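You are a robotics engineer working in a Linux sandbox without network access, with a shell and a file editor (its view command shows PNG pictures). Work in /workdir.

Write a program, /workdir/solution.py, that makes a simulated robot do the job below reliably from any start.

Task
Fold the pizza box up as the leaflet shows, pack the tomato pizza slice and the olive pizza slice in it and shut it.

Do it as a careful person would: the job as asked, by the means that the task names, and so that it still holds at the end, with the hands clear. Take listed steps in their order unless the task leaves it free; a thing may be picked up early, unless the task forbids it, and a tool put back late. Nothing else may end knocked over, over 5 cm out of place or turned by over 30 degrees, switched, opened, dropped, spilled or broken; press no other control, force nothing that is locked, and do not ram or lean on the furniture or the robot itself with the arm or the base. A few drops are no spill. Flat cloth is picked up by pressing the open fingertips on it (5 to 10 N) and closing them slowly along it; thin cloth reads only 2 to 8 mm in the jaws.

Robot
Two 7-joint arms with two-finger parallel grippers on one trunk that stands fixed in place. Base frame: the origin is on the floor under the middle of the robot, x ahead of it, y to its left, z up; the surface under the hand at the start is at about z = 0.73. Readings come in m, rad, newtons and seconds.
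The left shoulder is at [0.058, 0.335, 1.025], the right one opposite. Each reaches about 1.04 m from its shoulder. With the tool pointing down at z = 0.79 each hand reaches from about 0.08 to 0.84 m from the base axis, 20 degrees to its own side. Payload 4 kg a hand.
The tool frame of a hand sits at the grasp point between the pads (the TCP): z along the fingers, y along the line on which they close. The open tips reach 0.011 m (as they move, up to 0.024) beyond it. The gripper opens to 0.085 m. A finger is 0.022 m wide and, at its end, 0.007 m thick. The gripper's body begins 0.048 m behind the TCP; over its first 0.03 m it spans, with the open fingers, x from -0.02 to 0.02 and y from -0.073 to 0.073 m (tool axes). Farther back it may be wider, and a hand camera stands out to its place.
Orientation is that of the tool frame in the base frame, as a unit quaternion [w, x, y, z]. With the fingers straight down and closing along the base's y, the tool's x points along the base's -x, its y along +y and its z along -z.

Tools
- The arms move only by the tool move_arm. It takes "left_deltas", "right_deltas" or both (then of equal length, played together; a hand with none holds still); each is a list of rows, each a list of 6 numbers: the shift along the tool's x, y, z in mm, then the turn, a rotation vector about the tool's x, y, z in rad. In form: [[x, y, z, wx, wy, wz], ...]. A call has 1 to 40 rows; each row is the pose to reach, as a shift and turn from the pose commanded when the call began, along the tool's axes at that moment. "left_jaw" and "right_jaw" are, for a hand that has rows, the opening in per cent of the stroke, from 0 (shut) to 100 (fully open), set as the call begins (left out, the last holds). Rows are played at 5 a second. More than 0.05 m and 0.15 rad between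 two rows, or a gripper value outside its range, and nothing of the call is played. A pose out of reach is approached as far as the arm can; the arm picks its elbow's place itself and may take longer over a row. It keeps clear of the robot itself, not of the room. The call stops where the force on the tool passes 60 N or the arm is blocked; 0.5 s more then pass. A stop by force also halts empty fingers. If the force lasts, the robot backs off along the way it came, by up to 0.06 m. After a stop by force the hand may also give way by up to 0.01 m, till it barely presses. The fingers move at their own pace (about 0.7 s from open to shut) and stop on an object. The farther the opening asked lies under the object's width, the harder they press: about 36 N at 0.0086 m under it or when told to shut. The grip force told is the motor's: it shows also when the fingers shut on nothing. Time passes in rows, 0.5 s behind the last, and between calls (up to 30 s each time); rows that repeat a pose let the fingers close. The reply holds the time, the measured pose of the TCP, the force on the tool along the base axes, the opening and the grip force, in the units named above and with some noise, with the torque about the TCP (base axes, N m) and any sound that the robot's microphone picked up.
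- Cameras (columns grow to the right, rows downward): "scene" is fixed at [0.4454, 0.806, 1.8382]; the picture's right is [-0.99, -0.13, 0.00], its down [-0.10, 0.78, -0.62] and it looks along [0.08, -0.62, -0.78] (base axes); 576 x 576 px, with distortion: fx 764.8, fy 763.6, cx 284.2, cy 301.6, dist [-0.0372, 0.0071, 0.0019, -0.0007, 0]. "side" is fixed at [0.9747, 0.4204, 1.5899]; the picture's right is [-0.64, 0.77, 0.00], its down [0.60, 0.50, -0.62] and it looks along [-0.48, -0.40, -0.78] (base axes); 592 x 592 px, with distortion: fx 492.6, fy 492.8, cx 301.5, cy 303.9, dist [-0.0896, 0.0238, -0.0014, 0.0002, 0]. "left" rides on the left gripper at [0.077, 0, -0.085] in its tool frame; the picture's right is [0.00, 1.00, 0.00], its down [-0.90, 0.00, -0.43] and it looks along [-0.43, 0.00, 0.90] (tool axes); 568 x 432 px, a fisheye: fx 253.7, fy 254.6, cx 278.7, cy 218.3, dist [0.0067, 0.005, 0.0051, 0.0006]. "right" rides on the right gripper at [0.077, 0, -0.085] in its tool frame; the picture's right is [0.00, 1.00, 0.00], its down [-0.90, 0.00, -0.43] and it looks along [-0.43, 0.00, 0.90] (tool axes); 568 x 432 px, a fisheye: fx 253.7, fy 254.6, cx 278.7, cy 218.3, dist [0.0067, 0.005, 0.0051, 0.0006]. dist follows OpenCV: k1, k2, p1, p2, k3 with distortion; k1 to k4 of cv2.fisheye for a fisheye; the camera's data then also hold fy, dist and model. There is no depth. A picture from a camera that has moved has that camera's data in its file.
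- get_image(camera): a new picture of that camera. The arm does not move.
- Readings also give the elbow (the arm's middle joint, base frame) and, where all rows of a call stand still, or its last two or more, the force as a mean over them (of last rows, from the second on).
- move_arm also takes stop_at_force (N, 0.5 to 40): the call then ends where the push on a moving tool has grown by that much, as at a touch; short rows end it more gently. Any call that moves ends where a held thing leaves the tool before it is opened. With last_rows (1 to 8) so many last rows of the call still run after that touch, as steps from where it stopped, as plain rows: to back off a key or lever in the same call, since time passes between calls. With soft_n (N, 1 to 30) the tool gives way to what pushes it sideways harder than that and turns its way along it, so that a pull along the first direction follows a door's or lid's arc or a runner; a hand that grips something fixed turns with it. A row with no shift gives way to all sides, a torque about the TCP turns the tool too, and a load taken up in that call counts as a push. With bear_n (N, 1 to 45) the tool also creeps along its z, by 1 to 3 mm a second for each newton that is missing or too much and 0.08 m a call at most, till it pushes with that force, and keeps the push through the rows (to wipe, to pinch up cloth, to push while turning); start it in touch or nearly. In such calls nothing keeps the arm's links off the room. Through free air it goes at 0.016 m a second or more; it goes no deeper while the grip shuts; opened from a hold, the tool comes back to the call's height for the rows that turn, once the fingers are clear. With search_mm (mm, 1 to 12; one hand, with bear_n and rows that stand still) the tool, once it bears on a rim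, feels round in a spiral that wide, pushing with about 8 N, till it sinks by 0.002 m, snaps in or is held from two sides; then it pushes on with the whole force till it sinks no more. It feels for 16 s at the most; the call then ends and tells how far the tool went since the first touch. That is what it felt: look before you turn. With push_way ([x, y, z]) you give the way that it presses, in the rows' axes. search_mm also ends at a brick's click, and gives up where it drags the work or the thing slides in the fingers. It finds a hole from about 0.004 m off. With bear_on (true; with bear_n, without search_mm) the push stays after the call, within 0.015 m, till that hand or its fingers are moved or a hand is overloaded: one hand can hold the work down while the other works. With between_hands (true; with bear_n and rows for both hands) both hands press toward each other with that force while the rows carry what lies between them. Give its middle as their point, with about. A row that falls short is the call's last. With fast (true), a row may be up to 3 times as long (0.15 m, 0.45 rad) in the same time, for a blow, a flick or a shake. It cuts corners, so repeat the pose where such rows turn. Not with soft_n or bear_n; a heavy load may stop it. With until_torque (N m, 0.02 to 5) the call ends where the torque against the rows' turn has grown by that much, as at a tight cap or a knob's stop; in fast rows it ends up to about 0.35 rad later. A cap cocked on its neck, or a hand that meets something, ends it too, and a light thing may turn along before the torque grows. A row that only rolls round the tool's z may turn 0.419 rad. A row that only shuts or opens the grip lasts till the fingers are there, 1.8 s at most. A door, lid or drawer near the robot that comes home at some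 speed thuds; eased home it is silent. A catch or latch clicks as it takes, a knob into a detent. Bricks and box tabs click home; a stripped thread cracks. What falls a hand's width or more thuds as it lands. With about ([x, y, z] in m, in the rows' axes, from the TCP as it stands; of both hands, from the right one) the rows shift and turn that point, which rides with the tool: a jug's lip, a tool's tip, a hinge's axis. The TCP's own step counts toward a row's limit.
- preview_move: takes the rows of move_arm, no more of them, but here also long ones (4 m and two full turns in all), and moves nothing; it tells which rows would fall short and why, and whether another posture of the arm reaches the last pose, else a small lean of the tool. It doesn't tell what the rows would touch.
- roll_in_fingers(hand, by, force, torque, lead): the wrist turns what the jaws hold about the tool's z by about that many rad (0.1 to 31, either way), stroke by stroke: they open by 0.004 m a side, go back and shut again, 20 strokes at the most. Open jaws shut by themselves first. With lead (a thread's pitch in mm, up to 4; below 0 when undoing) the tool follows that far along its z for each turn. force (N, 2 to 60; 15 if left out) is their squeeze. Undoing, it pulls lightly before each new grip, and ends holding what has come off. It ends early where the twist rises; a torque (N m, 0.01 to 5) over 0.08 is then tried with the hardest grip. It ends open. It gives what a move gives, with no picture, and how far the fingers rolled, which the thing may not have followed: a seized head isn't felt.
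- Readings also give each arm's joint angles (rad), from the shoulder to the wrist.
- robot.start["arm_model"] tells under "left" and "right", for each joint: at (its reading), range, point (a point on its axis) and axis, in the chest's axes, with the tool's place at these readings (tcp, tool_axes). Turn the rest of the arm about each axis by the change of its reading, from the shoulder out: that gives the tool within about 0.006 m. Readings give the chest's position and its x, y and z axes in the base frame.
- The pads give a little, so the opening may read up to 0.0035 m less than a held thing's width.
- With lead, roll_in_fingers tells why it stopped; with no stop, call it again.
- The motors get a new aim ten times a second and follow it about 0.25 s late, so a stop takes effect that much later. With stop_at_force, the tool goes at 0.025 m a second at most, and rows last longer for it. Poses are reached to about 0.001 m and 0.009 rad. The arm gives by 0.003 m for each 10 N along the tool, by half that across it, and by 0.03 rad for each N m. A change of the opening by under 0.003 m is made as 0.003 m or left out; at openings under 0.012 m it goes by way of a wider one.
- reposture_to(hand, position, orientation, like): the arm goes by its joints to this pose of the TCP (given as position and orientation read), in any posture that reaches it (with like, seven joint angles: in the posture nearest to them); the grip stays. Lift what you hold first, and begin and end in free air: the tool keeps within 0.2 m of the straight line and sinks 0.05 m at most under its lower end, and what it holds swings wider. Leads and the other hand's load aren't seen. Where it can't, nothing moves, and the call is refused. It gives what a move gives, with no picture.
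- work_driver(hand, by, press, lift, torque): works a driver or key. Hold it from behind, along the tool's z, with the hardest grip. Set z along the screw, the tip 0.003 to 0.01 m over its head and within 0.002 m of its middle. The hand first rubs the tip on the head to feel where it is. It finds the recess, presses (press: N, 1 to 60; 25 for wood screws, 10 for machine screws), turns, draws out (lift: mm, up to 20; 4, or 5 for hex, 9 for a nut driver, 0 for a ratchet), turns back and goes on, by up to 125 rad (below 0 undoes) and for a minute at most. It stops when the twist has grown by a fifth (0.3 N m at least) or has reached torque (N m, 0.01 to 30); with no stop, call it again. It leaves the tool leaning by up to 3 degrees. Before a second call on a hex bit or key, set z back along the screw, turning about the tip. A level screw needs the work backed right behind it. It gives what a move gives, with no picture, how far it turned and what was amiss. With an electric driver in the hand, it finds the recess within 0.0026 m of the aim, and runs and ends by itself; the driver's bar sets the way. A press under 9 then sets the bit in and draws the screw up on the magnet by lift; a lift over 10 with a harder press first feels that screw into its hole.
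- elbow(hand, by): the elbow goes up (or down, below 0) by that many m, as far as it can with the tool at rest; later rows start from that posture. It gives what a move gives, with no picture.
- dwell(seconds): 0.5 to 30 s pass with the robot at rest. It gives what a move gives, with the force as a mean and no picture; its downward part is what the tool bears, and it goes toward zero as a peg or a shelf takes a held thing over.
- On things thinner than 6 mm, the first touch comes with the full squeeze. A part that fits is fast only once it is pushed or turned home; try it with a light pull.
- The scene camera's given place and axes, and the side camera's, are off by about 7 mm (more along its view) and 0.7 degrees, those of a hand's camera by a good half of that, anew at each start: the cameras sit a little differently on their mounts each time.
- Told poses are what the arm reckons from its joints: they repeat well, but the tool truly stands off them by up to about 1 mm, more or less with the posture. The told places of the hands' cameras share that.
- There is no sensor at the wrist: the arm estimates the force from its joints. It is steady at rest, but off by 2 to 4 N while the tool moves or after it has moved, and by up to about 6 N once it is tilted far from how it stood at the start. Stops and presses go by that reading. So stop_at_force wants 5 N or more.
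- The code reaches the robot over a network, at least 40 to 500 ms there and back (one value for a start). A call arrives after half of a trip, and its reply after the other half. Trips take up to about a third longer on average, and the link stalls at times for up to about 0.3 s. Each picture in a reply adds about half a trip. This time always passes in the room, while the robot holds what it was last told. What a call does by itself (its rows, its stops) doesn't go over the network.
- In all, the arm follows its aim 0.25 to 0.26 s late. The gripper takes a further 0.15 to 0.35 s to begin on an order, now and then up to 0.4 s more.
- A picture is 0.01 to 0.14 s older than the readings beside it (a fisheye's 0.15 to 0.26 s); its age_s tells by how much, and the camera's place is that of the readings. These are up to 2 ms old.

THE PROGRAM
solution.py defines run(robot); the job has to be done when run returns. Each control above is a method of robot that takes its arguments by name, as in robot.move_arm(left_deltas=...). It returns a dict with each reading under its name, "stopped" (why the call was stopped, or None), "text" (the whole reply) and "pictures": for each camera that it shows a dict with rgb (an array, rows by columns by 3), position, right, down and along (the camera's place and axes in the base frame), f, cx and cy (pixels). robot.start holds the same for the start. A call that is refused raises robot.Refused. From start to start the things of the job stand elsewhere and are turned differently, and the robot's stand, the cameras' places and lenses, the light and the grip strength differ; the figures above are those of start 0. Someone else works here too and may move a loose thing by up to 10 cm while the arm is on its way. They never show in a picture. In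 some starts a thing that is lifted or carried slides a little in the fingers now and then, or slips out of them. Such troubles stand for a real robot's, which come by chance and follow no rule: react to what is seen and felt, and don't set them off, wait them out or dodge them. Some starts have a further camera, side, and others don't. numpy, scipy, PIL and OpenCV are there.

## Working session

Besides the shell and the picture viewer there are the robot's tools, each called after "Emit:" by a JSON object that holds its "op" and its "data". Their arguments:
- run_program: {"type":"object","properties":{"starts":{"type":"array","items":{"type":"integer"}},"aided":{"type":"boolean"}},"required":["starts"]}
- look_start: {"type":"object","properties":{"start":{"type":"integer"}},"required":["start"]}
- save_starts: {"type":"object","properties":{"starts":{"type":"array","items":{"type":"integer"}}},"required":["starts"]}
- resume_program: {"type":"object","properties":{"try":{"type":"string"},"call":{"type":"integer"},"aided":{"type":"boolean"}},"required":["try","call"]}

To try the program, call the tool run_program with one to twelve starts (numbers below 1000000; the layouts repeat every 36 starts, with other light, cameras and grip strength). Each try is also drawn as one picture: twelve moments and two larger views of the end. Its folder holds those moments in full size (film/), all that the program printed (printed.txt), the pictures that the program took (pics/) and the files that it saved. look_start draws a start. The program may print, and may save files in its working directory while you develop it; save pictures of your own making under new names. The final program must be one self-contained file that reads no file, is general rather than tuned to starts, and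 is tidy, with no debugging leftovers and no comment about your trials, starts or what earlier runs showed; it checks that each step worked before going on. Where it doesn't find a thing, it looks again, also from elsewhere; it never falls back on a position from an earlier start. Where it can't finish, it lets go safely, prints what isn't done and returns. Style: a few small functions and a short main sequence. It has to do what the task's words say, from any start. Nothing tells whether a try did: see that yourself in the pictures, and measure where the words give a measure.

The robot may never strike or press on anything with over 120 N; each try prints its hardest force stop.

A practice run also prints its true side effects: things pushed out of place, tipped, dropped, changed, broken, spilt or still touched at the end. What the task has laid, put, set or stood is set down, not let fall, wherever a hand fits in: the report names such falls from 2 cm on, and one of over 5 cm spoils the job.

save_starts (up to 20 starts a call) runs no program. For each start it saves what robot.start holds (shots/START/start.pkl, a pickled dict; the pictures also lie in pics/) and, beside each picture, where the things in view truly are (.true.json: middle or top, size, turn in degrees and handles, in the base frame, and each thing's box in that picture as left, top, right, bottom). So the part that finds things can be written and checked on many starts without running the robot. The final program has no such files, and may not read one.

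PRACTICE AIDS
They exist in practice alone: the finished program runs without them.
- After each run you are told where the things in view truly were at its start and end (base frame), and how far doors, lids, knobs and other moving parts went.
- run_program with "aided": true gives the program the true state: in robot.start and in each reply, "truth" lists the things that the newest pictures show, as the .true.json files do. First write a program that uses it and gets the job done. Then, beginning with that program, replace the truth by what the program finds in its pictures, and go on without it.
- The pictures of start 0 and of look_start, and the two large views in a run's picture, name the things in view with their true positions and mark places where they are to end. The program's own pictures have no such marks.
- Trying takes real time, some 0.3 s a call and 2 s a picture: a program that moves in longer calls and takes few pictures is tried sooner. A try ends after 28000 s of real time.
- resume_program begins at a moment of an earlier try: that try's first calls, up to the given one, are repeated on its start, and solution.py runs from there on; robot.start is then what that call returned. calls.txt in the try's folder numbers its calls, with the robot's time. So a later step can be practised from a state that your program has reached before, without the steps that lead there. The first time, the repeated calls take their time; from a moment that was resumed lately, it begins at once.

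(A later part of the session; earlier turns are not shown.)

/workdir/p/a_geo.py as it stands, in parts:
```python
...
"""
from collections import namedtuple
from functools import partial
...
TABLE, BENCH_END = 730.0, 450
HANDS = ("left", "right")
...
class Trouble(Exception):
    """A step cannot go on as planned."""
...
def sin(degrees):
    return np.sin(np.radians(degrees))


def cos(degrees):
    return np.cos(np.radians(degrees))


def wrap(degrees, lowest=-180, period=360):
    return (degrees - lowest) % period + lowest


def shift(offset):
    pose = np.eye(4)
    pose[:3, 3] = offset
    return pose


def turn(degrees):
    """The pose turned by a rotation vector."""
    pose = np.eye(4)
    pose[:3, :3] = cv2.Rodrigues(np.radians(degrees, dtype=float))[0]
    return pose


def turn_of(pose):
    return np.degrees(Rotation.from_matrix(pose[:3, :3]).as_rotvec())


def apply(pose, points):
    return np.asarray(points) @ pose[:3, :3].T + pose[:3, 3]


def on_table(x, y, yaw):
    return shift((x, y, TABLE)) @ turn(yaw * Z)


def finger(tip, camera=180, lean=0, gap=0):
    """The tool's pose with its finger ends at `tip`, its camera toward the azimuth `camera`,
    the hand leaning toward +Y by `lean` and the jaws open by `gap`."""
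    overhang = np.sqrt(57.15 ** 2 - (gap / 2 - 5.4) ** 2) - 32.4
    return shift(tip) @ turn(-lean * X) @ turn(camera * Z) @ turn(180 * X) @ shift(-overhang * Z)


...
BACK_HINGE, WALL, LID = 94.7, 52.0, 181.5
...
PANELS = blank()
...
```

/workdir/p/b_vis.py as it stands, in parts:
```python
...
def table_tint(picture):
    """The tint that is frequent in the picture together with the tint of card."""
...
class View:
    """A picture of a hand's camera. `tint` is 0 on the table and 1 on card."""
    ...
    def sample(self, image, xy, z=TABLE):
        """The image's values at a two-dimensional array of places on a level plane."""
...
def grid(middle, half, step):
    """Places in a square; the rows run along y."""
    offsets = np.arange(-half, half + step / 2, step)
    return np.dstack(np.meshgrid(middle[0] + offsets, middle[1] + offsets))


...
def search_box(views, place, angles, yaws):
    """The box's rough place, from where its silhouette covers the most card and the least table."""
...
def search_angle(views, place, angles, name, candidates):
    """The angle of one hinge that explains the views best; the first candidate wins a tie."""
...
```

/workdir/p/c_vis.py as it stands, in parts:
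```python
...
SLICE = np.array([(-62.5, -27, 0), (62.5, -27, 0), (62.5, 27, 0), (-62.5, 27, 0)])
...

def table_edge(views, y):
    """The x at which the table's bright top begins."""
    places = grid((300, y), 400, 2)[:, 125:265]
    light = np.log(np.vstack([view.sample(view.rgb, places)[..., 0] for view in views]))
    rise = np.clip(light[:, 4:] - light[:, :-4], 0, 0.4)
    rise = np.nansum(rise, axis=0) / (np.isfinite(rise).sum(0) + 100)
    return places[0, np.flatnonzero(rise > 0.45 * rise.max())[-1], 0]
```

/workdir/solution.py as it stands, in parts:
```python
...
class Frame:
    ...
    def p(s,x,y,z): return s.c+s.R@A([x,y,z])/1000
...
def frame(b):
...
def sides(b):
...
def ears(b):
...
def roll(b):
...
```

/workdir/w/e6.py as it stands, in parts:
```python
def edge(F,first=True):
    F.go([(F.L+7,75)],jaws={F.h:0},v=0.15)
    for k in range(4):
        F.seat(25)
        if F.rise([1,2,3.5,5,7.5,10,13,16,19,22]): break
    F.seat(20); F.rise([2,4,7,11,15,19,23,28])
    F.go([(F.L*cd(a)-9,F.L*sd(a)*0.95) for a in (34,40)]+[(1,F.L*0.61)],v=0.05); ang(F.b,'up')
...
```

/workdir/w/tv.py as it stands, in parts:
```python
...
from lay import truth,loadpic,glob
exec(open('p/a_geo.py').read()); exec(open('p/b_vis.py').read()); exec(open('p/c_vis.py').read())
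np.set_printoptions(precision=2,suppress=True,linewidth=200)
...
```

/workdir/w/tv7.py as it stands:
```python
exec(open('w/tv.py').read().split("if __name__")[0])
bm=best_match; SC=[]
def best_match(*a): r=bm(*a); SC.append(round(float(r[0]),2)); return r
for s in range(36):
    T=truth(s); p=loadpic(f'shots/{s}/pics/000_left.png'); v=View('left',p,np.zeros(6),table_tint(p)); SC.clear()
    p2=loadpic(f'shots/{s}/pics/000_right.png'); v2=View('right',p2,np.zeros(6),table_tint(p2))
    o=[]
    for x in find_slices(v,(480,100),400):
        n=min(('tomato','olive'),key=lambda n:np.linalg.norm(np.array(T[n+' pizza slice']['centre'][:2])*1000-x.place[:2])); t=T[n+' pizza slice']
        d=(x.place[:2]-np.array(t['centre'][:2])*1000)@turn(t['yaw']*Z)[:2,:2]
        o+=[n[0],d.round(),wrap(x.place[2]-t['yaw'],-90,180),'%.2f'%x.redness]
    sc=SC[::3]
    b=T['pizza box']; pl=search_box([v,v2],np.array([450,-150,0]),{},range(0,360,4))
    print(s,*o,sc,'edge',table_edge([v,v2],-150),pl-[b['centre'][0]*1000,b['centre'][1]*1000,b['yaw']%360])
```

```bash
cd /workdir; python3 - <<'E'
s=open('p/c_vis.py').read()
a=s.index('def table_edge')
s=s[:a]+'''def table_edge(views, y):
    """The x of the last long step from dark to bright in front of the robot."""
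    places = grid((300, y), 400, 2)[:, 125:245]
    light = np.log(np.vstack([view.sample(view.rgb, places)[..., 0] for view in views]))
    rise = np.ma.median(np.ma.masked_invalid(light[:, 5:] - light[:, :-5]), axis=0).filled(0)
    steps = np.flatnonzero(rise > 0.1)
    if not len(steps):
        raise Trouble("the table's edge is not seen")
    return places[0, steps[-1], 0]


'''
open('p/c_vis.py','w').write(s)
s=open('p/a_geo.py').read()
s=s.replace('from collections import namedtuple','import re\nfrom collections import namedtuple')
open('p/a_geo.py','w').write(s)
E
python3 w/tv7.py 2>&1 | grep -v Warn | sed 's/.*edge//' | cut -c1-6 | tr '\n' ' '
cat > p/d_arm.py <<'E'
# ---------------------------------------------------------------- moving

LOWEST_AZIMUTH = {"left": 150, "right": -150}  # each wrist turns once round from here
ELBOW_UP = [0.3, 0.3, 0.0, 1.55, 0.0, 1.35, -0.3]


def lean_and_azimuth(hand, pose):
    """How a hand leans from the vertical, as a rotation vector, and where its camera points."""
    axis = np.cross(-Z, pose[:3, 2])
    lean = axis / (np.linalg.norm(axis) + 1e-12) * np.degrees(np.arctan2(np.linalg.norm(axis), -pose[2, 2]))
    x, y = (turn(-lean) @ pose)[:2, 0]
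    return np.r_[lean, wrap(np.degrees(np.arctan2(y, x)), LOWEST_AZIMUTH[hand])]


class Arms:
    """Leads the hands along paths of poses in the base frame."""

    def __init__(self, robot):
        self.robot, self.reading, self.clicks = robot, robot.start, 0
        self.aim = {hand: self.felt(hand) for hand in HANDS}

    def felt(self, hand):
        pose = shift(1000 * np.array(self.reading[f"{hand}_position"]))
        pose[:3, :3] = Rotation.from_quat(np.roll(self.reading[f"{hand}_orientation"], -1)).as_matrix()
        return pose

    def gap(self, hand):
        return 1000 * self.reading[f"{hand}_gripper_width"]

    def rows(self, paths, speed, spin):
        rows, last = [], self.aim
        for poses in zip(*(np.reshape(path, (-1, 4, 4)) for path in paths.values())):
            steps = {hand: np.linalg.inv(last[hand]) @ pose for hand, pose in zip(paths, poses)}
            seconds = max(max(np.linalg.norm(step[:3, 3]) / speed, np.linalg.norm(turn_of(step)) / spin)
                          for step in steps.values())
            count = max(1, int(np.ceil(5 * seconds)))
            rows += [{hand: last[hand] @ shift(step[:3, 3] * k / count) @ turn(turn_of(step) * k / count)
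                      for hand, step in steps.items()} for k in range(1, count + 1)]
            last = rows[-1]
        return rows

    def play(self, rows, gap, options):
        for hand in rows[0]:
            steps = [np.linalg.inv(self.aim[hand]) @ row[hand] for row in rows]
            options[f"{hand}_deltas"] = [[*step[:3, 3], *np.radians(turn_of(step))] for step in steps]
            if gap is not None:
                options[f"{hand}_jaw"] = gap / 0.85
        self.reading = self.robot.move_arm(**options)
        self.clicks += sum(line.count("click") for line in self.reading["text"].split("\n") if "heard" in line)
        return self.reading["stopped"]

    def move(self, paths, speed=200, spin=38, gap=None, rest=0, pushing=False, **options):
        """Follow a pose or a list of poses with each hand named in `paths`; False if stopped at a touch.

        A hand that is `pushing` may lag behind its aim. One that is free and ends off its aim
        shows that the robot's own aim has shifted, as it does in bearing down."""
        rows = self.rows(paths, speed, spin)
        rows += rows[-1:] * rest
        while rows:
            batch, rows = rows[:40], rows[40:]
            stopped = self.play(batch, gap, dict(options))
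            for hand, pose in batch[-1].items():
                miss = self.felt(hand)[:3, 3] - pose[:3, 3]
                short = f"{hand} hand out of reach" in self.reading["text"] and np.linalg.norm(miss) > 4
                self.aim[hand] = self.felt(hand) if stopped or short else \
                    shift(miss * (abs(miss) > 2) * (not pushing)) @ pose
                stopped = stopped or short and f"the {hand} hand cannot reach"
            if stopped and "left the tool" in stopped:
                row = re.search(r"row (\d+)", stopped)
                rest_of_path = batch[int(row[1]) - 1 if row else -1:] + rows
                rows = self.rows({hand: [row[hand] for row in rest_of_path] for hand in paths}, 200, 40)
            elif stopped and "stop_at_force" in options:
                return False
            elif stopped:
                raise Trouble(stopped)
        return True

    def travel(self, goals, **options):
        """Go through free air, turning each wrist the way that its joint allows."""
        for last_try in (False, True):
            paths = {}
            for hand, goal in goals.items():
                ends = [np.r_[pose[:3, 3], lean_and_azimuth(hand, pose)] for pose in (self.aim[hand], goal)]
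                paths[hand] = [shift(v[:3]) @ turn(v[3:6]) @ turn(v[6] * Z) @ turn(180 * X)
                               for v in np.linspace(*ends, 4)[1:]]
            try:
                return self.move(paths, **options)
            except Trouble as trouble:
                if last_try or "cannot reach" not in str(trouble):
                    raise

    def lift(self, hands, height=120, speed=200):
        """Raise the hands straight up, so that their fingers end about this high over the table."""
        self.move({hand: shift(max(TABLE + height + 24 - self.aim[hand][2, 3], 0) * Z) @ self.aim[hand]
                   for hand in hands}, speed)

    def grip(self, hand, gap, rest=4):
        self.move({hand: self.aim[hand]}, gap=gap, rest=rest, pushing=True)

    def bear(self, hand, newtons=30):
        """Press straight down, and keep pressing until the hand is moved."""
        self.move({hand: self.aim[hand]}, rest=4, pushing=True,
                  bear_n=newtons, bear_on=True, push_way=list(-self.aim[hand][2, :3]))

    def reposture(self, hand, pose, like):
        quaternion = np.roll(Rotation.from_matrix(pose[:3, :3]).as_quat(), 1)
        self.reading = self.robot.reposture_to(hand=hand, position=list(pose[:3, 3] / 1000),
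                                               orientation=list(quaternion), like=list(like))
        self.aim[hand] = self.felt(hand)


E
cat > p/e_job.py <<'E'
# ---------------------------------------------------------------- what is known of the table

FOLDS = (90, 100, 80, 70, 60, 50, 40, 30, 20, 0)


class Job:
    """The arms, the cameras and what has been seen of the box."""

    def __init__(self, robot):
        self.robot, self.arms = robot, Arms(robot)
        self.mounts, self.whites = dict.fromkeys(HANDS, np.zeros(6)), {}
        self.place, self.angles = np.array([450.0, -150, 180]), dict.fromkeys(PANELS, 0)
        self.edge = self.board = None

    @property
    def box(self):
        return on_table(*self.place)

    def at(self, tip, camera=180, lean=0, gap=0):
        """A finger's pose, given in the box frame."""
        return self.box @ finger(tip, camera, lean, gap)

    def view(self, hand):
        picture = self.robot.get_image(camera=hand)["pictures"][hand]
        if hand not in self.whites:
            self.whites[hand] = table_tint(picture)
        return View(hand, picture, self.mounts[hand], self.whites[hand])

    def see(self, hands, hinges=()):
        """Find the box and the angles of these hinges from where the hands are."""
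        views = [self.view(hand) for hand in hands]
        place, angles = self.place, dict(self.angles)
        for again in (False, True):
            for name in hinges:
                angles[name] = search_angle(views, place, angles, name, FOLDS)
            if not again:
                place = search_box(views, place, angles, place[2] + np.arange(-40, 41, 4))
        place, angles, _, misses = fit_box(views, place, angles)
        if (misses < 2).sum() < 25 * len(views):
            raise Trouble("the box is not seen")
        self.place, self.angles = place, angles

    def look(self, hinges=()):
        """Clear the box with both hands and see it from above; if that fails, from higher up."""
        for height in (200, 320):
            self.arms.lift(HANDS, height - 90)
            spots = {"left": (self.place[0] - 30, self.place[1] + 100), "right": (self.place[0] - 30, self.place[1] - 200)}
            self.arms.travel({hand: finger((*spot, TABLE + height), 0) for hand, spot in spots.items()}, gap=0)
            try:
                return self.see(HANDS, hinges)
            except Trouble:
                if height == 320:
                    raise

    def hold(self, holder, spot, lean, worker, hover, camera=180):
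        """Press the card down at `spot` with one hand and bring the other to the pose `hover`, from where it looks."""
        above, on = (self.at((*spot, z), camera, lean) for z in (80, 5 + 7 * abs(sin(lean))))
        self.arms.travel({holder: above, worker: hover}, gap=0)
        self.confirm(worker)
        self.arms.move({holder: on}, 120)
        self.arms.bear(holder)

    def confirm(self, hand):
        """Make sure that the box still lies where it was seen."""
        before = self.place
        self.see([hand])
        if np.any(abs(self.place - before) > (8, 8, 3)):
            raise Trouble("the box has moved")


def survey(job):
    """See the flat blank with the cameras turned both ways, which also tells how they sit on the hands."""
    arms, views = job.arms, []
    arms.move({hand: shift(40 * Z) @ arms.aim[hand] for hand in HANDS}, gap=0)
    for camera, x in ((180, 470), (0, None)):
        for hand, y in zip(HANDS, (130, -250)):
            like = job.robot.start[f"{hand}_joint angles"] if camera else ELBOW_UP
            arms.reposture(hand, finger((x or job.place[0] - 20, y, TABLE + 320), camera), like)
        views += [job.view(hand) for hand in HANDS]
        job.place = search_box(views[-2:], job.place, {}, range(0, 360, 4))
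    job.place, _, job.mounts, misses = fit_box(views, job.place, {}, mounts=True)
    if len(misses) < 300 or np.mean(misses < 1.5) < 0.85:
        raise Trouble("the views of the blank do not agree")
    job.edge = table_edge(views, job.place[1])
    slices = max((find_slices(view, (480, 100), 360) for view in views[::2]), key=len)
    if not slices:
        raise Trouble("the slices are not seen")
    job.board = min(apply(on_table(*piece.place), SLICE)[:, 1].min() for piece in slices) - 22


E
cat > p/f_steps.py <<'E'
# ---------------------------------------------------------------- moving the box

def near(place, goal):
    return np.all(abs(np.r_[place[:2] - goal[:2], wrap(place[2] - goal[2])]) < (8, 12, 3))


def drag(job, goal):
    """Slide the flat blank under two fingers so that its middle nears `goal`; the fingers slip, so go farther."""
    middle = apply(job.box, 85 * Y)
    way = 1.2 * np.r_[goal[:2] - middle[:2], wrap(goal[2] - job.place[2])]
    way /= max(1, np.linalg.norm(way[:2]) / 170, abs(way[2]) / 45)
    apart = min(135, 100 / max(abs(sin(job.place[2])), 0.1))

    def fingers(share, z):
        moved = shift(middle + share * np.r_[way[:2], 0]) @ turn(share * way[2] * Z)
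        return {hand: finger(apply(moved, (0, side * apart, z)), 0, 12 * side) for hand, side in zip(HANDS, (1, -1))}
    job.arms.travel(fingers(0, 60), gap=0)
    job.arms.move(fingers(0, 10), 120)
    job.arms.move(fingers(0, -2.5), 40, pushing=True)
    stroke = [fingers(share, -2.5) for share in np.linspace(0.2, 1, 5)]
    job.arms.move({hand: [poses[hand] for poses in stroke] for hand in HANDS}, 50, pushing=True)


def lay_out(job):
    """Bring the blank square in front of the robot, clear of the table's edge and of the board."""
    goal = np.array([max(job.edge + 175, 355), min(job.board - 260, -50), 180])
    for _ in range(14):
        if near(job.place, goal):
            return
        if abs(wrap(job.place[2] - 180)) < 50:
            drag(job, goal - (0, 85, 0))
        else:
            room = np.array([job.edge + 205, goal[1] - 200, 180])
            there = np.linalg.norm(apply(job.box, 85 * Y)[:2] - room[:2]) < 60
            drag(job, room if there else np.r_[room[:2], job.place[2]])
        job.look()
    raise Trouble("the blank does not slide into place")


def carry(job, margin):
    """Slide the tray by its front wall to beside the board, `margin` from the table's edge."""
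    arms, goal = job.arms, np.array([max(job.edge, 185) + margin, min(job.board - 135, -10), 180])
    for _ in range(3):
        if near(job.place, goal):
            return
        arms.travel({"left": job.at((0, -92.3, 100), gap=40)}, gap=40)
        arms.move({"left": job.at((0, -92.3, 20), gap=40)}, 100)
        arms.move({"left": job.at((0, -92.3, 20), gap=6)}, gap=0, rest=6, pushing=True)
        if 4 < arms.gap("left") < 9:
            job.place = goal
            arms.move({"left": job.at((0, -92.3, 20), gap=6)}, 80, 17, pushing=True)
        arms.grip("left", 30)
        job.look()
    raise Trouble("the tray does not slide into place")


# ---------------------------------------------------------------- folding

class Flap:
    """An upright finger that works on a flap; its inner tip goes to places (outward, up) from the hinge."""

    def __init__(self, job, hand, hinge, outward, length, camera):
        self.job, self.hand, self.hinge, self.outward = job, hand, np.array([*hinge, 0.0]), outward
        self.length, self.camera = length, camera

    def pose(self, out, up):
        return self.job.at(self.hinge + (out + 11) * self.outward + up * Z, self.camera)

    def go(self, places, speed=50):
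        """Returns by how much the card holds the finger back at the last place."""
        arms, path = self.job.arms, [self.pose(*place) for place in places]
        arms.move({self.hand: path}, speed, pushing=True)
        return (arms.felt(self.hand) - path[-1])[:3, 3] @ self.job.box[:3, :3] @ self.outward

    def seat(self, up):
        """Set the finger on the table and push it 9 mm into the flap's edge, wherever that is felt."""
        self.go([(self.length + 7, up), (self.length + 7, 6)], 100)
        places = [(self.length + 7, -1.8)]
        for _ in range(3):
            off = self.go(places + [(self.length - 9, -1.8)], 40) - 9
            self.hinge, places = self.hinge + off * self.outward, []
            if abs(off) < 1.3:
                return

    def rise(self, *angles):
        return self.go([(self.length * cos(a) - 9, 0.95 * self.length * sin(a) - 0.5) for a in angles])

    def loosen(self):
        """Take the flat flap's edge up by friction, and seat the finger at it anew."""
        for _ in range(4):
            self.seat(25)
            if self.rise(1, 2, 3.5, 5, 7.5, 10, 13, 16, 19, 22) > 3:
                break
        self.seat(20)

    def fold(self, angle, top):
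        """Take the flap from its present angle over to `top`, since it springs back by some 60 degrees."""
        if angle < 20:
            self.loosen()
        else:
            self.go([(self.length + 7, 60), (self.length + 7, 4)], 100)
        self.rise(*(a for a in (2, 4, 7, 11, 15, 19, 23, 28, 34, 40) if angle < 20 or a > 10))
        radius = 0.8 * self.length
        arc = [(radius * cos(a) + sin(a), 0.75 + radius * sin(a) - cos(a)) for a in np.linspace(110, top, 4)]
        self.go([(1, 0.61 * self.length), *arc, *arc[-1:] * 8])
        self.go([*arc[-2::-1], (20, radius), (24, 75)], 60)


def fold_side(job, side):
    worker, holder, s = ("left", "right", 1) if side == "near" else ("right", "left", -1)
    flap = Flap(job, worker, (91 * s, -40), s * X, 51.5, 90 + 90 * s)
    job.hold(holder, (-25 * s, -40 + 30 * s), 45 * s, worker, flap.pose(58, 110), flap.camera)
    flap.fold(job.angles[f"{side} side"], 154)


def fold_ear(job, side, end):
    """Sweep an ear of a standing side round to the inside."""
    s, t = 1 if side == "near" else -1, 1 if end == "back" else -1
    worker, holder, spot, lean = ("left", "right", (0, 50), 30) if t < 0 else \
        ("left", "right", (-30, 195), 30) if s > 0 else ("right", "left", (0, -55), -35)

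    def sweep(places, speed, z=14):
        job.arms.move({worker: [job.at((s * x, t * y, z)) for x, y in places]}, speed, pushing=True)
    job.hold(holder, spot, lean, worker, job.at((s * 120, t * 130, 100)))
    sweep([(120, 130)], 120)
    sweep([(75, 134), (48, 120), (42, 90), (48, 66), *[(59, 59)] * 8], 50)
    sweep([(40, 58), (14, 58)], 60)


def raise_front(job):
    """Lift the front's three panels by their edge and push them against the ears."""
    inner = Flap(job, "left", (0, -149), -Y, 53.5, 90)
    job.hold("right", (0, 50), 30, "left", inner.pose(60, 120))
    if job.angles["front wall"] < 20:
        inner.loosen()
    else:
        inner.go([(60, 100), (60, 4)], 100)
    front = Flap(job, "left", inner.hinge[:2] + (0, 54.4), -Y, 107.9, 90)
    front.rise(1, 2, 3.5, 5.5, 7.5, 10, 13, 16, 20, 24, 28, 33, 38, 44)
    arc = [(r * cos(a), r * sin(a)) for r, a in ((96, 54), (94, 72), (93, 84), (92, 96), (91, 108), (90, 118))]
    front.go(arc + arc[-1:] * 8)
    front.go([*arc[-2::-1], (65, 65), (90, 70), (95, 120)], 70)
    job.angles.update({"wall top": 20, "inner wall": 8})


def lock_front(job):
    """Roll the inner wall over the ears between open jaws, pinch its foot to the slots and press the tabs home."""
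    arms, clicks = job.arms, job.arms.clicks

    def jaws(out, up, lean, gap=36):
        """The outer finger's tip lies `out` before the front wall's hinge."""
        return job.at((0, -94.6 - out + gap / 2 * cos(lean), up + gap / 2 * sin(lean)), lean=-lean, gap=gap)
    job.hold("right", (0, 50), 30, "left", jaws(110, 110, 50))
    arc = [jaws(80 * cos(a) + 27.6, 80 * sin(a) - 33, 50) for a in (45, 55, 65, 75, 85, 97, 110)]
    arms.move({"left": [jaws(105, 26, 50), arc[0]]}, 100, gap=36)
    arms.move({"left": arc + [jaws(0, 42, 35), jaws(0, 42, 20), jaws(0, 40, 0), jaws(0, 27, 0)]}, 40, 20, pushing=True)
    for out, up, gap in ((1, 20, 26), (1, 6, 22)):
        arms.move({"left": jaws(out, up, 0, gap)}, 30, gap=gap, rest=2, pushing=True)
    arms.move({"left": jaws(1, 8, 0, 10)}, 30, gap=0, rest=6, pushing=True)
    arms.grip("left", 24)
    arms.lift(["left"], 75, 100)
    arms.move({"left": [job.at((0, -92, 75)), job.at((0, -92, 57))]}, 30, gap=0)
    arms.bear("left")
    if arms.clicks == clicks:
        raise Trouble("the tabs have not clicked")
    job.angles.update({"wall top": 90, "inner wall": 90})


def fold_flap(job, top):
    flap = Flap(job, "right", (0, 328.2), Y, 44.5, 270)
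    job.hold("left", (0, 210), -45, "right", flap.pose(52, 110))
    flap.fold(job.angles["flap"], top)


def lid_arc(angle):
    """Where the flap's hinge is when back wall and lid swing up together."""
    return BACK_HINGE * Y + 234 * (cos(angle) * Y + sin(angle) * Z)


def pinch(job, hand, pose):
    job.arms.move({hand: pose}, gap=0, rest=6, pushing=True)
    if not 0.8 < job.arms.gap(hand) < 4:
        raise Trouble("the flap is not in the jaws")


def raise_back(job):
    """Stand the back wall and lid up by the flap, then lay them back to fold the wings against the table."""
    arms = job.arms
    carry(job, 165)
    if job.angles["flap"] < 60:
        fold_flap(job, 140)
        job.look(["flap"])
    job.hold("left", (0, -5), -25, "right", job.at(lid_arc(0) + 100 * Z, gap=56))
    swing = [job.at(lid_arc(a) + 10 * Z, gap=1.5) for a in (0, 5, 10, 20, 30, 40, 50, 60, 70, 80, 88)]
    arms.move({"right": swing[0]}, 100, gap=56)
    pinch(job, "right", swing[0])
    arms.move({"right": swing + swing[-1:] * 8}, 100, pushing=True)
    held = arms.gap("right") > 0.8
    if held:
        arms.move({"right": swing[::-1]}, 100, pushing=True)
    arms.grip("right", 85)
    if not held:
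        raise Trouble("the lid has slipped")


def fold_wing(job, side):
    carry(job, 165 if side == "near" else 115)
    worker, holder, spot, lean, s = ("left", "right", (-25, 280), 40, 1) if side == "near" else \
        ("right", "left", (0, 210), -45, -1)
    flap = Flap(job, worker, (87.3 * s, 245), s * X, 43.7, 180)
    job.hold(holder, spot, lean, worker, flap.pose(51, 110))
    flap.fold(job.angles[f"{side} wing"], 160)


# ---------------------------------------------------------------- packing and shutting

SLOTS = (53, -22)


def slices_seen(job, spot, half=240):
    """The slices around a spot of the table, seen from above by the left hand."""
    job.arms.lift(["left"])
    job.arms.travel({"left": finger((spot[0] - 40, spot[1], TABLE + 190), 0)}, gap=0)
    return find_slices(job.view("left"), spot, half)


def in_tray(job, piece):
    """The slice's Y in the tray, or None if it does not lie wholly inside."""
    corners = apply(np.linalg.inv(job.box) @ on_table(*piece.place), SLICE)
    return corners[:, 1].mean() if np.all(abs(corners[:, :2]) < (86, 91)) else None


def pick(job, piece):
    """Look at the slice once more from close by, feel for what it lies on and take it gently by its sides."""
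    arms = job.arms

    def over(z, gap, back=0):
        return on_table(*piece.place[:2], wrap(piece.place[2], 215, 180)) @ finger((-back, 0, z), 0, gap=gap)
    for _ in range(3):
        arms.travel({"left": over(110, 0, 40)})
        aimed = piece.place
        seen = find_slices(job.view("left"), aimed[:2], 210)
        if not seen:
            raise Trouble("the slice is not seen")
        piece = min(seen, key=lambda other: abs(other.redness - piece.redness))
        if np.linalg.norm(piece.place[:2] - aimed[:2]) < 15:
            break
    arms.travel({"left": over(100, 70)}, gap=70)
    arms.move({"left": over(36, 70)}, 100)
    arms.move({"left": over(-3, 70)}, 20, stop_at_force=7)
    floor = (arms.felt("left") - over(0, 70))[2, 3]
    if floor > 19:
        raise Trouble("a finger has met the slice")
    arms.move({"left": over(floor + 3, 50)}, 40)
    arms.grip("left", 49, 6)
    arms.lift(["left"], 70, 70)


def put(job, y):
    arms = job.arms
    arms.travel({"left": job.at((0, y, 68), gap=50)}, speed=120)
    if arms.reading["left_grasp_force"] < 0.7:
        raise Trouble("the slice is not in the jaws")
    arms.move({"left": job.at((0, y, 5), gap=50)}, 60, pushing=True)
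    arms.grip("left", 58)
    arms.lift(["left"], 80, 100)


def pack(job):
    """Put the slices in the tray, the redder one first, until both are seen lying there."""
    x, y = job.place[:2]
    spots = [(x + 90, job.board + 100), (x + 20, y + 130), (x + 190, job.board + 170), (x + 20, job.board + 200)]
    for _ in range(6):
        packed = [y for piece in slices_seen(job, job.place[:2]) if (y := in_tray(job, piece)) is not None]
        if len(packed) == 2:
            return
        for spot in spots:
            loose = [piece for piece in slices_seen(job, spot) if in_tray(job, piece) is None]
            if len(loose) >= 2 - len(packed):
                break
        if not loose:
            break
        pick(job, max(loose, key=lambda piece: piece.redness))
        put(job, max(SLOTS, key=lambda slot: abs(slot - packed[0])) if packed else SLOTS[0])
    raise Trouble("a slice is not in the tray")


def behind_lid(job, fold, along, lean, clear=0, wall=90):
    """A finger's pose that bears on the lid's outside, `along` from its hinge, with the lid folded by `fold`."""
    up, out = (0, cos(wall + fold), sin(wall + fold)), (0, sin(wall + fold), -cos(wall + fold))
    hinge = (0, BACK_HINGE + WALL * cos(wall), 0.75 + WALL * sin(wall))
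    return job.at(hinge + along * np.array(up) + (1 + clear) * np.array(out), 90, lean) @ shift(11 * X)


def before_front(job, y, z, lean=70):
    return job.at((0, y, z), 90, -lean)


def stand_lid(job):
    """Swing the lid up by its flap with the left hand and hand it over to the right one's finger."""
    arms = job.arms

    def on_flap(angle, off=18):
        tilt = 112 + 0.15 * angle
        return job.at(lid_arc(angle) + off * (cos(tilt) * Y + sin(tilt) * Z), lean=90 - tilt, gap=1.5)
    arms.travel({"left": on_flap(0, 90), "right": job.at((0, 430, 200), 90, 20)})
    arms.move({"left": on_flap(0)}, 100, gap=36)
    pinch(job, "left", on_flap(0))
    arms.move({"left": [on_flap(a) for a in (5, 10, 20, 30, 40, 50, 60, 70, 78, 85)]}, 100, pushing=True)
    if arms.gap("left") < 0.8:
        raise Trouble("the lid has slipped")
    arms.move({"right": [behind_lid(job, 0, 70, 45, clear, 85) for clear in (70, 12, 1)]}, 120, pushing=True)
    arms.grip("left", 50, 3)
    arms.move({"left": on_flap(85, 80)})


def shut(job):
    """Fold the lid over against a finger at the front, tuck the flap in and press the lid home."""
    arms = job.arms
    stand_lid(job)
    arms.travel({"left": before_front(job, -130, 220, 50)}, gap=0)
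    arms.move({"left": [before_front(job, y, 38, 60) for y in (-135, -101)]}, 150, pushing=True)
    folding = ((0, 45, 40), (15, 40, 35), (30, 40, 28), (45, 42, 20), (58, 70, 12), (66, 100, 6), (70, 120, 0))
    arms.move({"right": [behind_lid(job, *step) for step in folding]}, 40, 25, pushing=True)
    arms.move({"left": [before_front(job, -130, 45, 62), before_front(job, -130, 115)]}, 100, pushing=True)
    arms.move({"left": [before_front(job, y, -15 - y) for y in (-105, -95, -84)]}, 35, pushing=True)
    arms.move({"left": before_front(job, -87.5, 66.5), "right": behind_lid(job, 80, 135, 0)}, 30, pushing=True)
    arms.move({"left": before_front(job, -125, 75)}, 60, pushing=True)
    pressing = [behind_lid(job, *step) for step in ((85, 150, 0), (89, 155, 0), (91.5, 158, 0))]
    arms.move({"right": pressing + pressing[-1:] * 8}, 25, pushing=True, stop_at_force=15)
    arms.lift(["right"], 110, 50)


# ---------------------------------------------------------------- the job

Step = namedtuple("Step", "name action wanted")
STEPS = [
    Step("laying out the blank", lay_out, {}),
    *(Step(f"the {side} side", partial(fold_side, side=side), {f"{side} side": 72}) for side in ("near", "far")),
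    *(Step(f"the {side} {end} ear", partial(fold_ear, side=side, end=end), {f"{side} {end} ear": 62})
      for side, end in (("far", "back"), ("near", "back"), ("near", "front"), ("far", "front"))),
    Step("the front wall", raise_front, {"front wall": 35}),
    Step("the inner wall", lock_front, {"front wall": 80}),
    Step("the back wall", raise_back, {"flap": 0}),
    *(Step(f"the {side} wing", partial(fold_wing, side=side), {f"{side} wing": 82}) for side in ("near", "far")),
    Step("the flap", partial(fold_flap, top=165), {"flap": 80}),
    Step("packing the slices", pack, {}),
    Step("shutting the lid", shut, {"back wall": 75, "lid": 84}),
]


def attempt(job, step):
    """Do a step and look whether its hinges stand as wanted; three tries."""
    for _ in range(3):
        try:
            step.action(job)
            worked = True
        except Trouble as trouble:
            print(f"{step.name}: {trouble}")
            worked = False
        if step.wanted or not worked:
            job.look(step.wanted)
        if worked and all(job.angles[name] >= least for name, least in step.wanted.items()):
            return
    raise Trouble(f"{step.name} did not work")


def run(robot):
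    job = Job(robot)
    try:
        survey(job)
        for step in STEPS:
            attempt(job, step)
    except (Trouble, robot.Refused) as trouble:
        print(f"Not done: {trouble}")
E
cat > w/dbg.py <<'E'


# ================================================================ practice harness (not part of the final program)
import builtins, pickle, traceback, time as _time
np.set_printoptions(precision=1, suppress=True, linewidth=220)
def print(*a):
    with open('log.txt', 'a') as f: builtins.print(*a, file=f)
SHORT = {'near side': 'right side', 'far side': 'left side', 'near wing': 'right lid wing', 'far wing': 'left lid wing', 'flap': 'lid flap',
         **{f'{a} {e} ear': f'{b} {e} ear' for a, b in (('near', 'right'), ('far', 'left')) for e in ('front', 'back')}}
abbr = lambda n: ''.join(w[0] if i < len(n.split()) - 1 else w[:4] for i, w in enumerate(n.split()))
class Spy:
    def __init__(s, robot):
        s.r, s.start, s.Refused, s.n, s.T, s.t, s.seen, s.fresh = robot, robot.start, robot.Refused, BASE, {}, 0, {}, set()
        s.note(robot.start)
    def note(s, r):
        t = r.get('truth')
        if t:
            for x in (t['things'] if isinstance(t, dict) else t): s.T[x['name']] = x; s.fresh.add(x['name'])
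        s.t = r.get('t', s.t)
    def angle(s, n): return s.T.get('pizza box ' + SHORT.get(n, n), {}).get('now')
    def changes(s):
        o = []
        for n in PANELS:
            a = s.angle(n)
            if a is not None and abs(a - s.seen.get(n, 0)) > 2.5: s.seen[n] = a; o.append('%s=%.0f' % (abbr(n), a))
        for n, t in s.T.items():
            if n in ('pizza box', 'tomato pizza slice', 'olive pizza slice', 'serving board', 'pizza box leaflet'):
                k = np.r_[np.array(t['centre']) * 1000, t['yaw'] % 360, t['tilt']]
                if n not in s.seen or abs(k - s.seen[n]).max() > 2.5: s.seen[n] = k; o.append('%s%s' % (n.split()[0 if 'slice' in n else -1], k.round().astype(int).tolist()))
        return ' '.join(o)
    def __getattr__(s, name):
        def call(**kw):
            r = getattr(s.r, name)(**kw); s.n += 1; s.note(r)
            if name != 'get_image':
                extra = [l[:170] for l in r['text'].split('\n') if l and not l.startswith(('stopped: no', 'stopped: None', 't:', 'left_', 'right_', 'chest', 'left joints', 'right joints'))]
                who = [f.name for f in traceback.extract_stack()[:-1] if f.name not in ('play', 'move', 'run', 'attempt', '<module>', '_run', 'run_steps')][-2:]
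                hs = [h for h in HANDS if h + '_deltas' in kw] or [kw.get('hand', 'left')]
                print('%s%d t%.0f %s' % ('!' if extra else ' ', s.n, s.t, '.'.join(who)), *['%s F%s w%.0f/%.1f j7=%.1f' % (h[0], np.round(r[h + '_contact_force']).astype(int).tolist(), r[h + '_gripper_width'] * 1000, r[h + '_grasp_force'], r[h + '_joint angles'][6]) for h in hs], s.changes(), extra or '')
            return r
        return call
    def place(s):
        P = []; Q = []
        for n, q in ((' left side', (-91, 0)), (' right side', (91, 0)), (' front wall', (0, -94.6)), (' back wall', (0, 94.7)), (' lid flap', None), ('', (0, 0))):
            t = s.T.get('pizza box' + n)
            if t and q and 'pizza box' + n in s.fresh: P.append(t['pivot' if n else 'centre'][:2]); Q.append(q)
        if len(P) < 3: return None
        P = np.array(P) @ [1000, 1000j]; Q = np.array(Q) @ [1, 1j]
        r = ((P - P.mean()) * np.conj(Q - Q.mean())).sum(); r /= abs(r); c = P.mean() - r * Q.mean()
        return np.array([c.real, c.imag, np.degrees(np.angle(r)) % 360])
_see, _fit, _attempt, _survey, _find = Job.see, fit_box, attempt, survey, find_slices
LAST = {}
def fit_box(*a, **k):
    r = _fit(*a, **k); LAST['q'] = '%d/%d' % ((r[3] < 2).sum(), len(r[3])); return r
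def state(job): return dict(place=job.place, angles=job.angles, mounts=job.mounts, whites=job.whites, edge=job.edge, board=job.board)
def report(job, tag, hinges=()):
    spy = job.robot; tr = spy.place()
    err = None if tr is None else np.r_[job.place[:2] - tr[:2], wrap(job.place[2] - tr[2])]
    off = ['%s %.0f/%.0f' % (abbr(n), a, spy.angle(n)) for n, a in job.angles.items() if spy.angle(n) is not None and (n in hinges or abs(a - spy.angle(n)) > 14 and 'ear' not in n)]
    print('%s%d %s' % ('*' if err is not None and abs(err).max() > 2.5 else '-', spy.n, tag), job.place, 'err', err, LAST.get('q'), *off, spy.changes())
def see(job, hands, hinges=(), **k):
    spy = job.robot; spy.fresh.clear(); before = pickle.loads(pickle.dumps(state(job))); n = spy.n
    try: return _see(job, hands, hinges, **k)
    finally:
        report(job, 'see ' + ''.join(h[0] for h in hands), hinges)
        LOG.append(dict(n=n, hands=list(hands), hinges=list(hinges), before=before, truth=spy.place(), angles={a: spy.angle(a) for a in PANELS})); pickle.dump(LOG, open('sees.pkl', 'wb'))
Job.see = see; LOG = []
def find_slices(*a):
    r = _find(*a); print('-  slices', [(p.place.round().tolist(), round(float(p.redness), 2)) for p in r]); return r
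def attempt(job, step):
    print('#STEP', step.name, 'call', job.robot.n, 't%.0f' % job.robot.t); pickle.dump(state(job), open('state_%d.pkl' % job.robot.n, 'wb'))
    _attempt(job, step)
def survey(job):
    if STATE:
        job.__dict__.update(STATE); return
    _survey(job); report(job, 'survey'); print('-  edge', job.edge, 'board', job.board, job.mounts)
_run = run
def run(robot):
    spy = Spy(robot); STEPS[:] = STEPS[FIRST:LAST_STEP]
    try: _run(spy)
    except Exception: print('!CRASH', traceback.format_exc())
    print('#END call', spy.n, 't%.0f' % spy.t, {abbr(n): round(spy.angle(n)) for n in PANELS if spy.angle(n) is not None})
E
cat > w/mk.py <<'E'
"""mk.py [final] | [first last [run call]]: build solution.py"""
import sys,glob,pickle,numpy as np
src=''.join(open(f).read() for f in sorted(glob.glob('/workdir/p/*.py')))
a=sys.argv[1:]
if a!=['final']:
    first,last=(int(a[0]),int(a[1])) if a else (0,99); st=None; base=0
    if len(a)>2:
        base=int(a[3]); st=pickle.load(open(glob.glob(f'/workdir/runs/{a[2]}*/state_{base}.pkl')[0],'rb'))
    np.set_printoptions(precision=5,linewidth=10**6)
    src+='\nfrom numpy import array\nFIRST,LAST_STEP,BASE,STATE=%d,%d,%d,%r\n'%(first,last,base,st)+open('/workdir/w/dbg.py').read()
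open('/workdir/solution.py','w').write(src); compile(src,'s','exec')
E
python3 w/mk.py 0 3; python3 -c "import solution"; python3 -m pyflakes solution.py 2>&1 | head
```

```text
 330.0  274.0  278.0  220.0  176.0  324.0  320.0  208.0  270.0  238.0  228.0  326.0  326.0  248.0  222.0  272.0  226.0  322.0  326.0  240.0  228.0  326.0  182.0  218.0  224.0  204.0  230.0  270.0  230.0  272.0  272.0  176.0  210.0  278.0  226.0  226.0 
python3.13: No module named pyflakes
```

```bash
cd /workdir; ls p w | tr '\n' ' '; wc -l p/*.py solution.py; python3 w/mk.py 0 3; python3 -c "import solution; print(len(solution.STEPS))"; grep -n "FIRST,LAST" solution.py
```

```text
p: a_geo.py b_vis.py c_vis.py d_arm.py e_job.py f_steps.py  w: a.png b.png chk.py core.py cstat.py dbg.py e1.py e2.py e3.py e4.py e5.py e6.py e7.py e8.py kin.py lay.py leaf.py lib.py m_scene_0.png m_scene_1.png m_scene_2.png m_side_0.png m_side_1.png m_side_2.png mk.py mont.py off.py q.py st.py summ.py t1.py tv.py tv2.py tv3.py tv4.py tv5.py tv6.py tv7.py   116 p/a_geo.py
  184 p/b_vis.py
   56 p/c_vis.py
  111 p/d_arm.py
   90 p/e_job.py
  375 p/f_steps.py
 1016 solution.py
 1948 total
15
935:FIRST,LAST_STEP,BASE,STATE=0,3,0,None
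```

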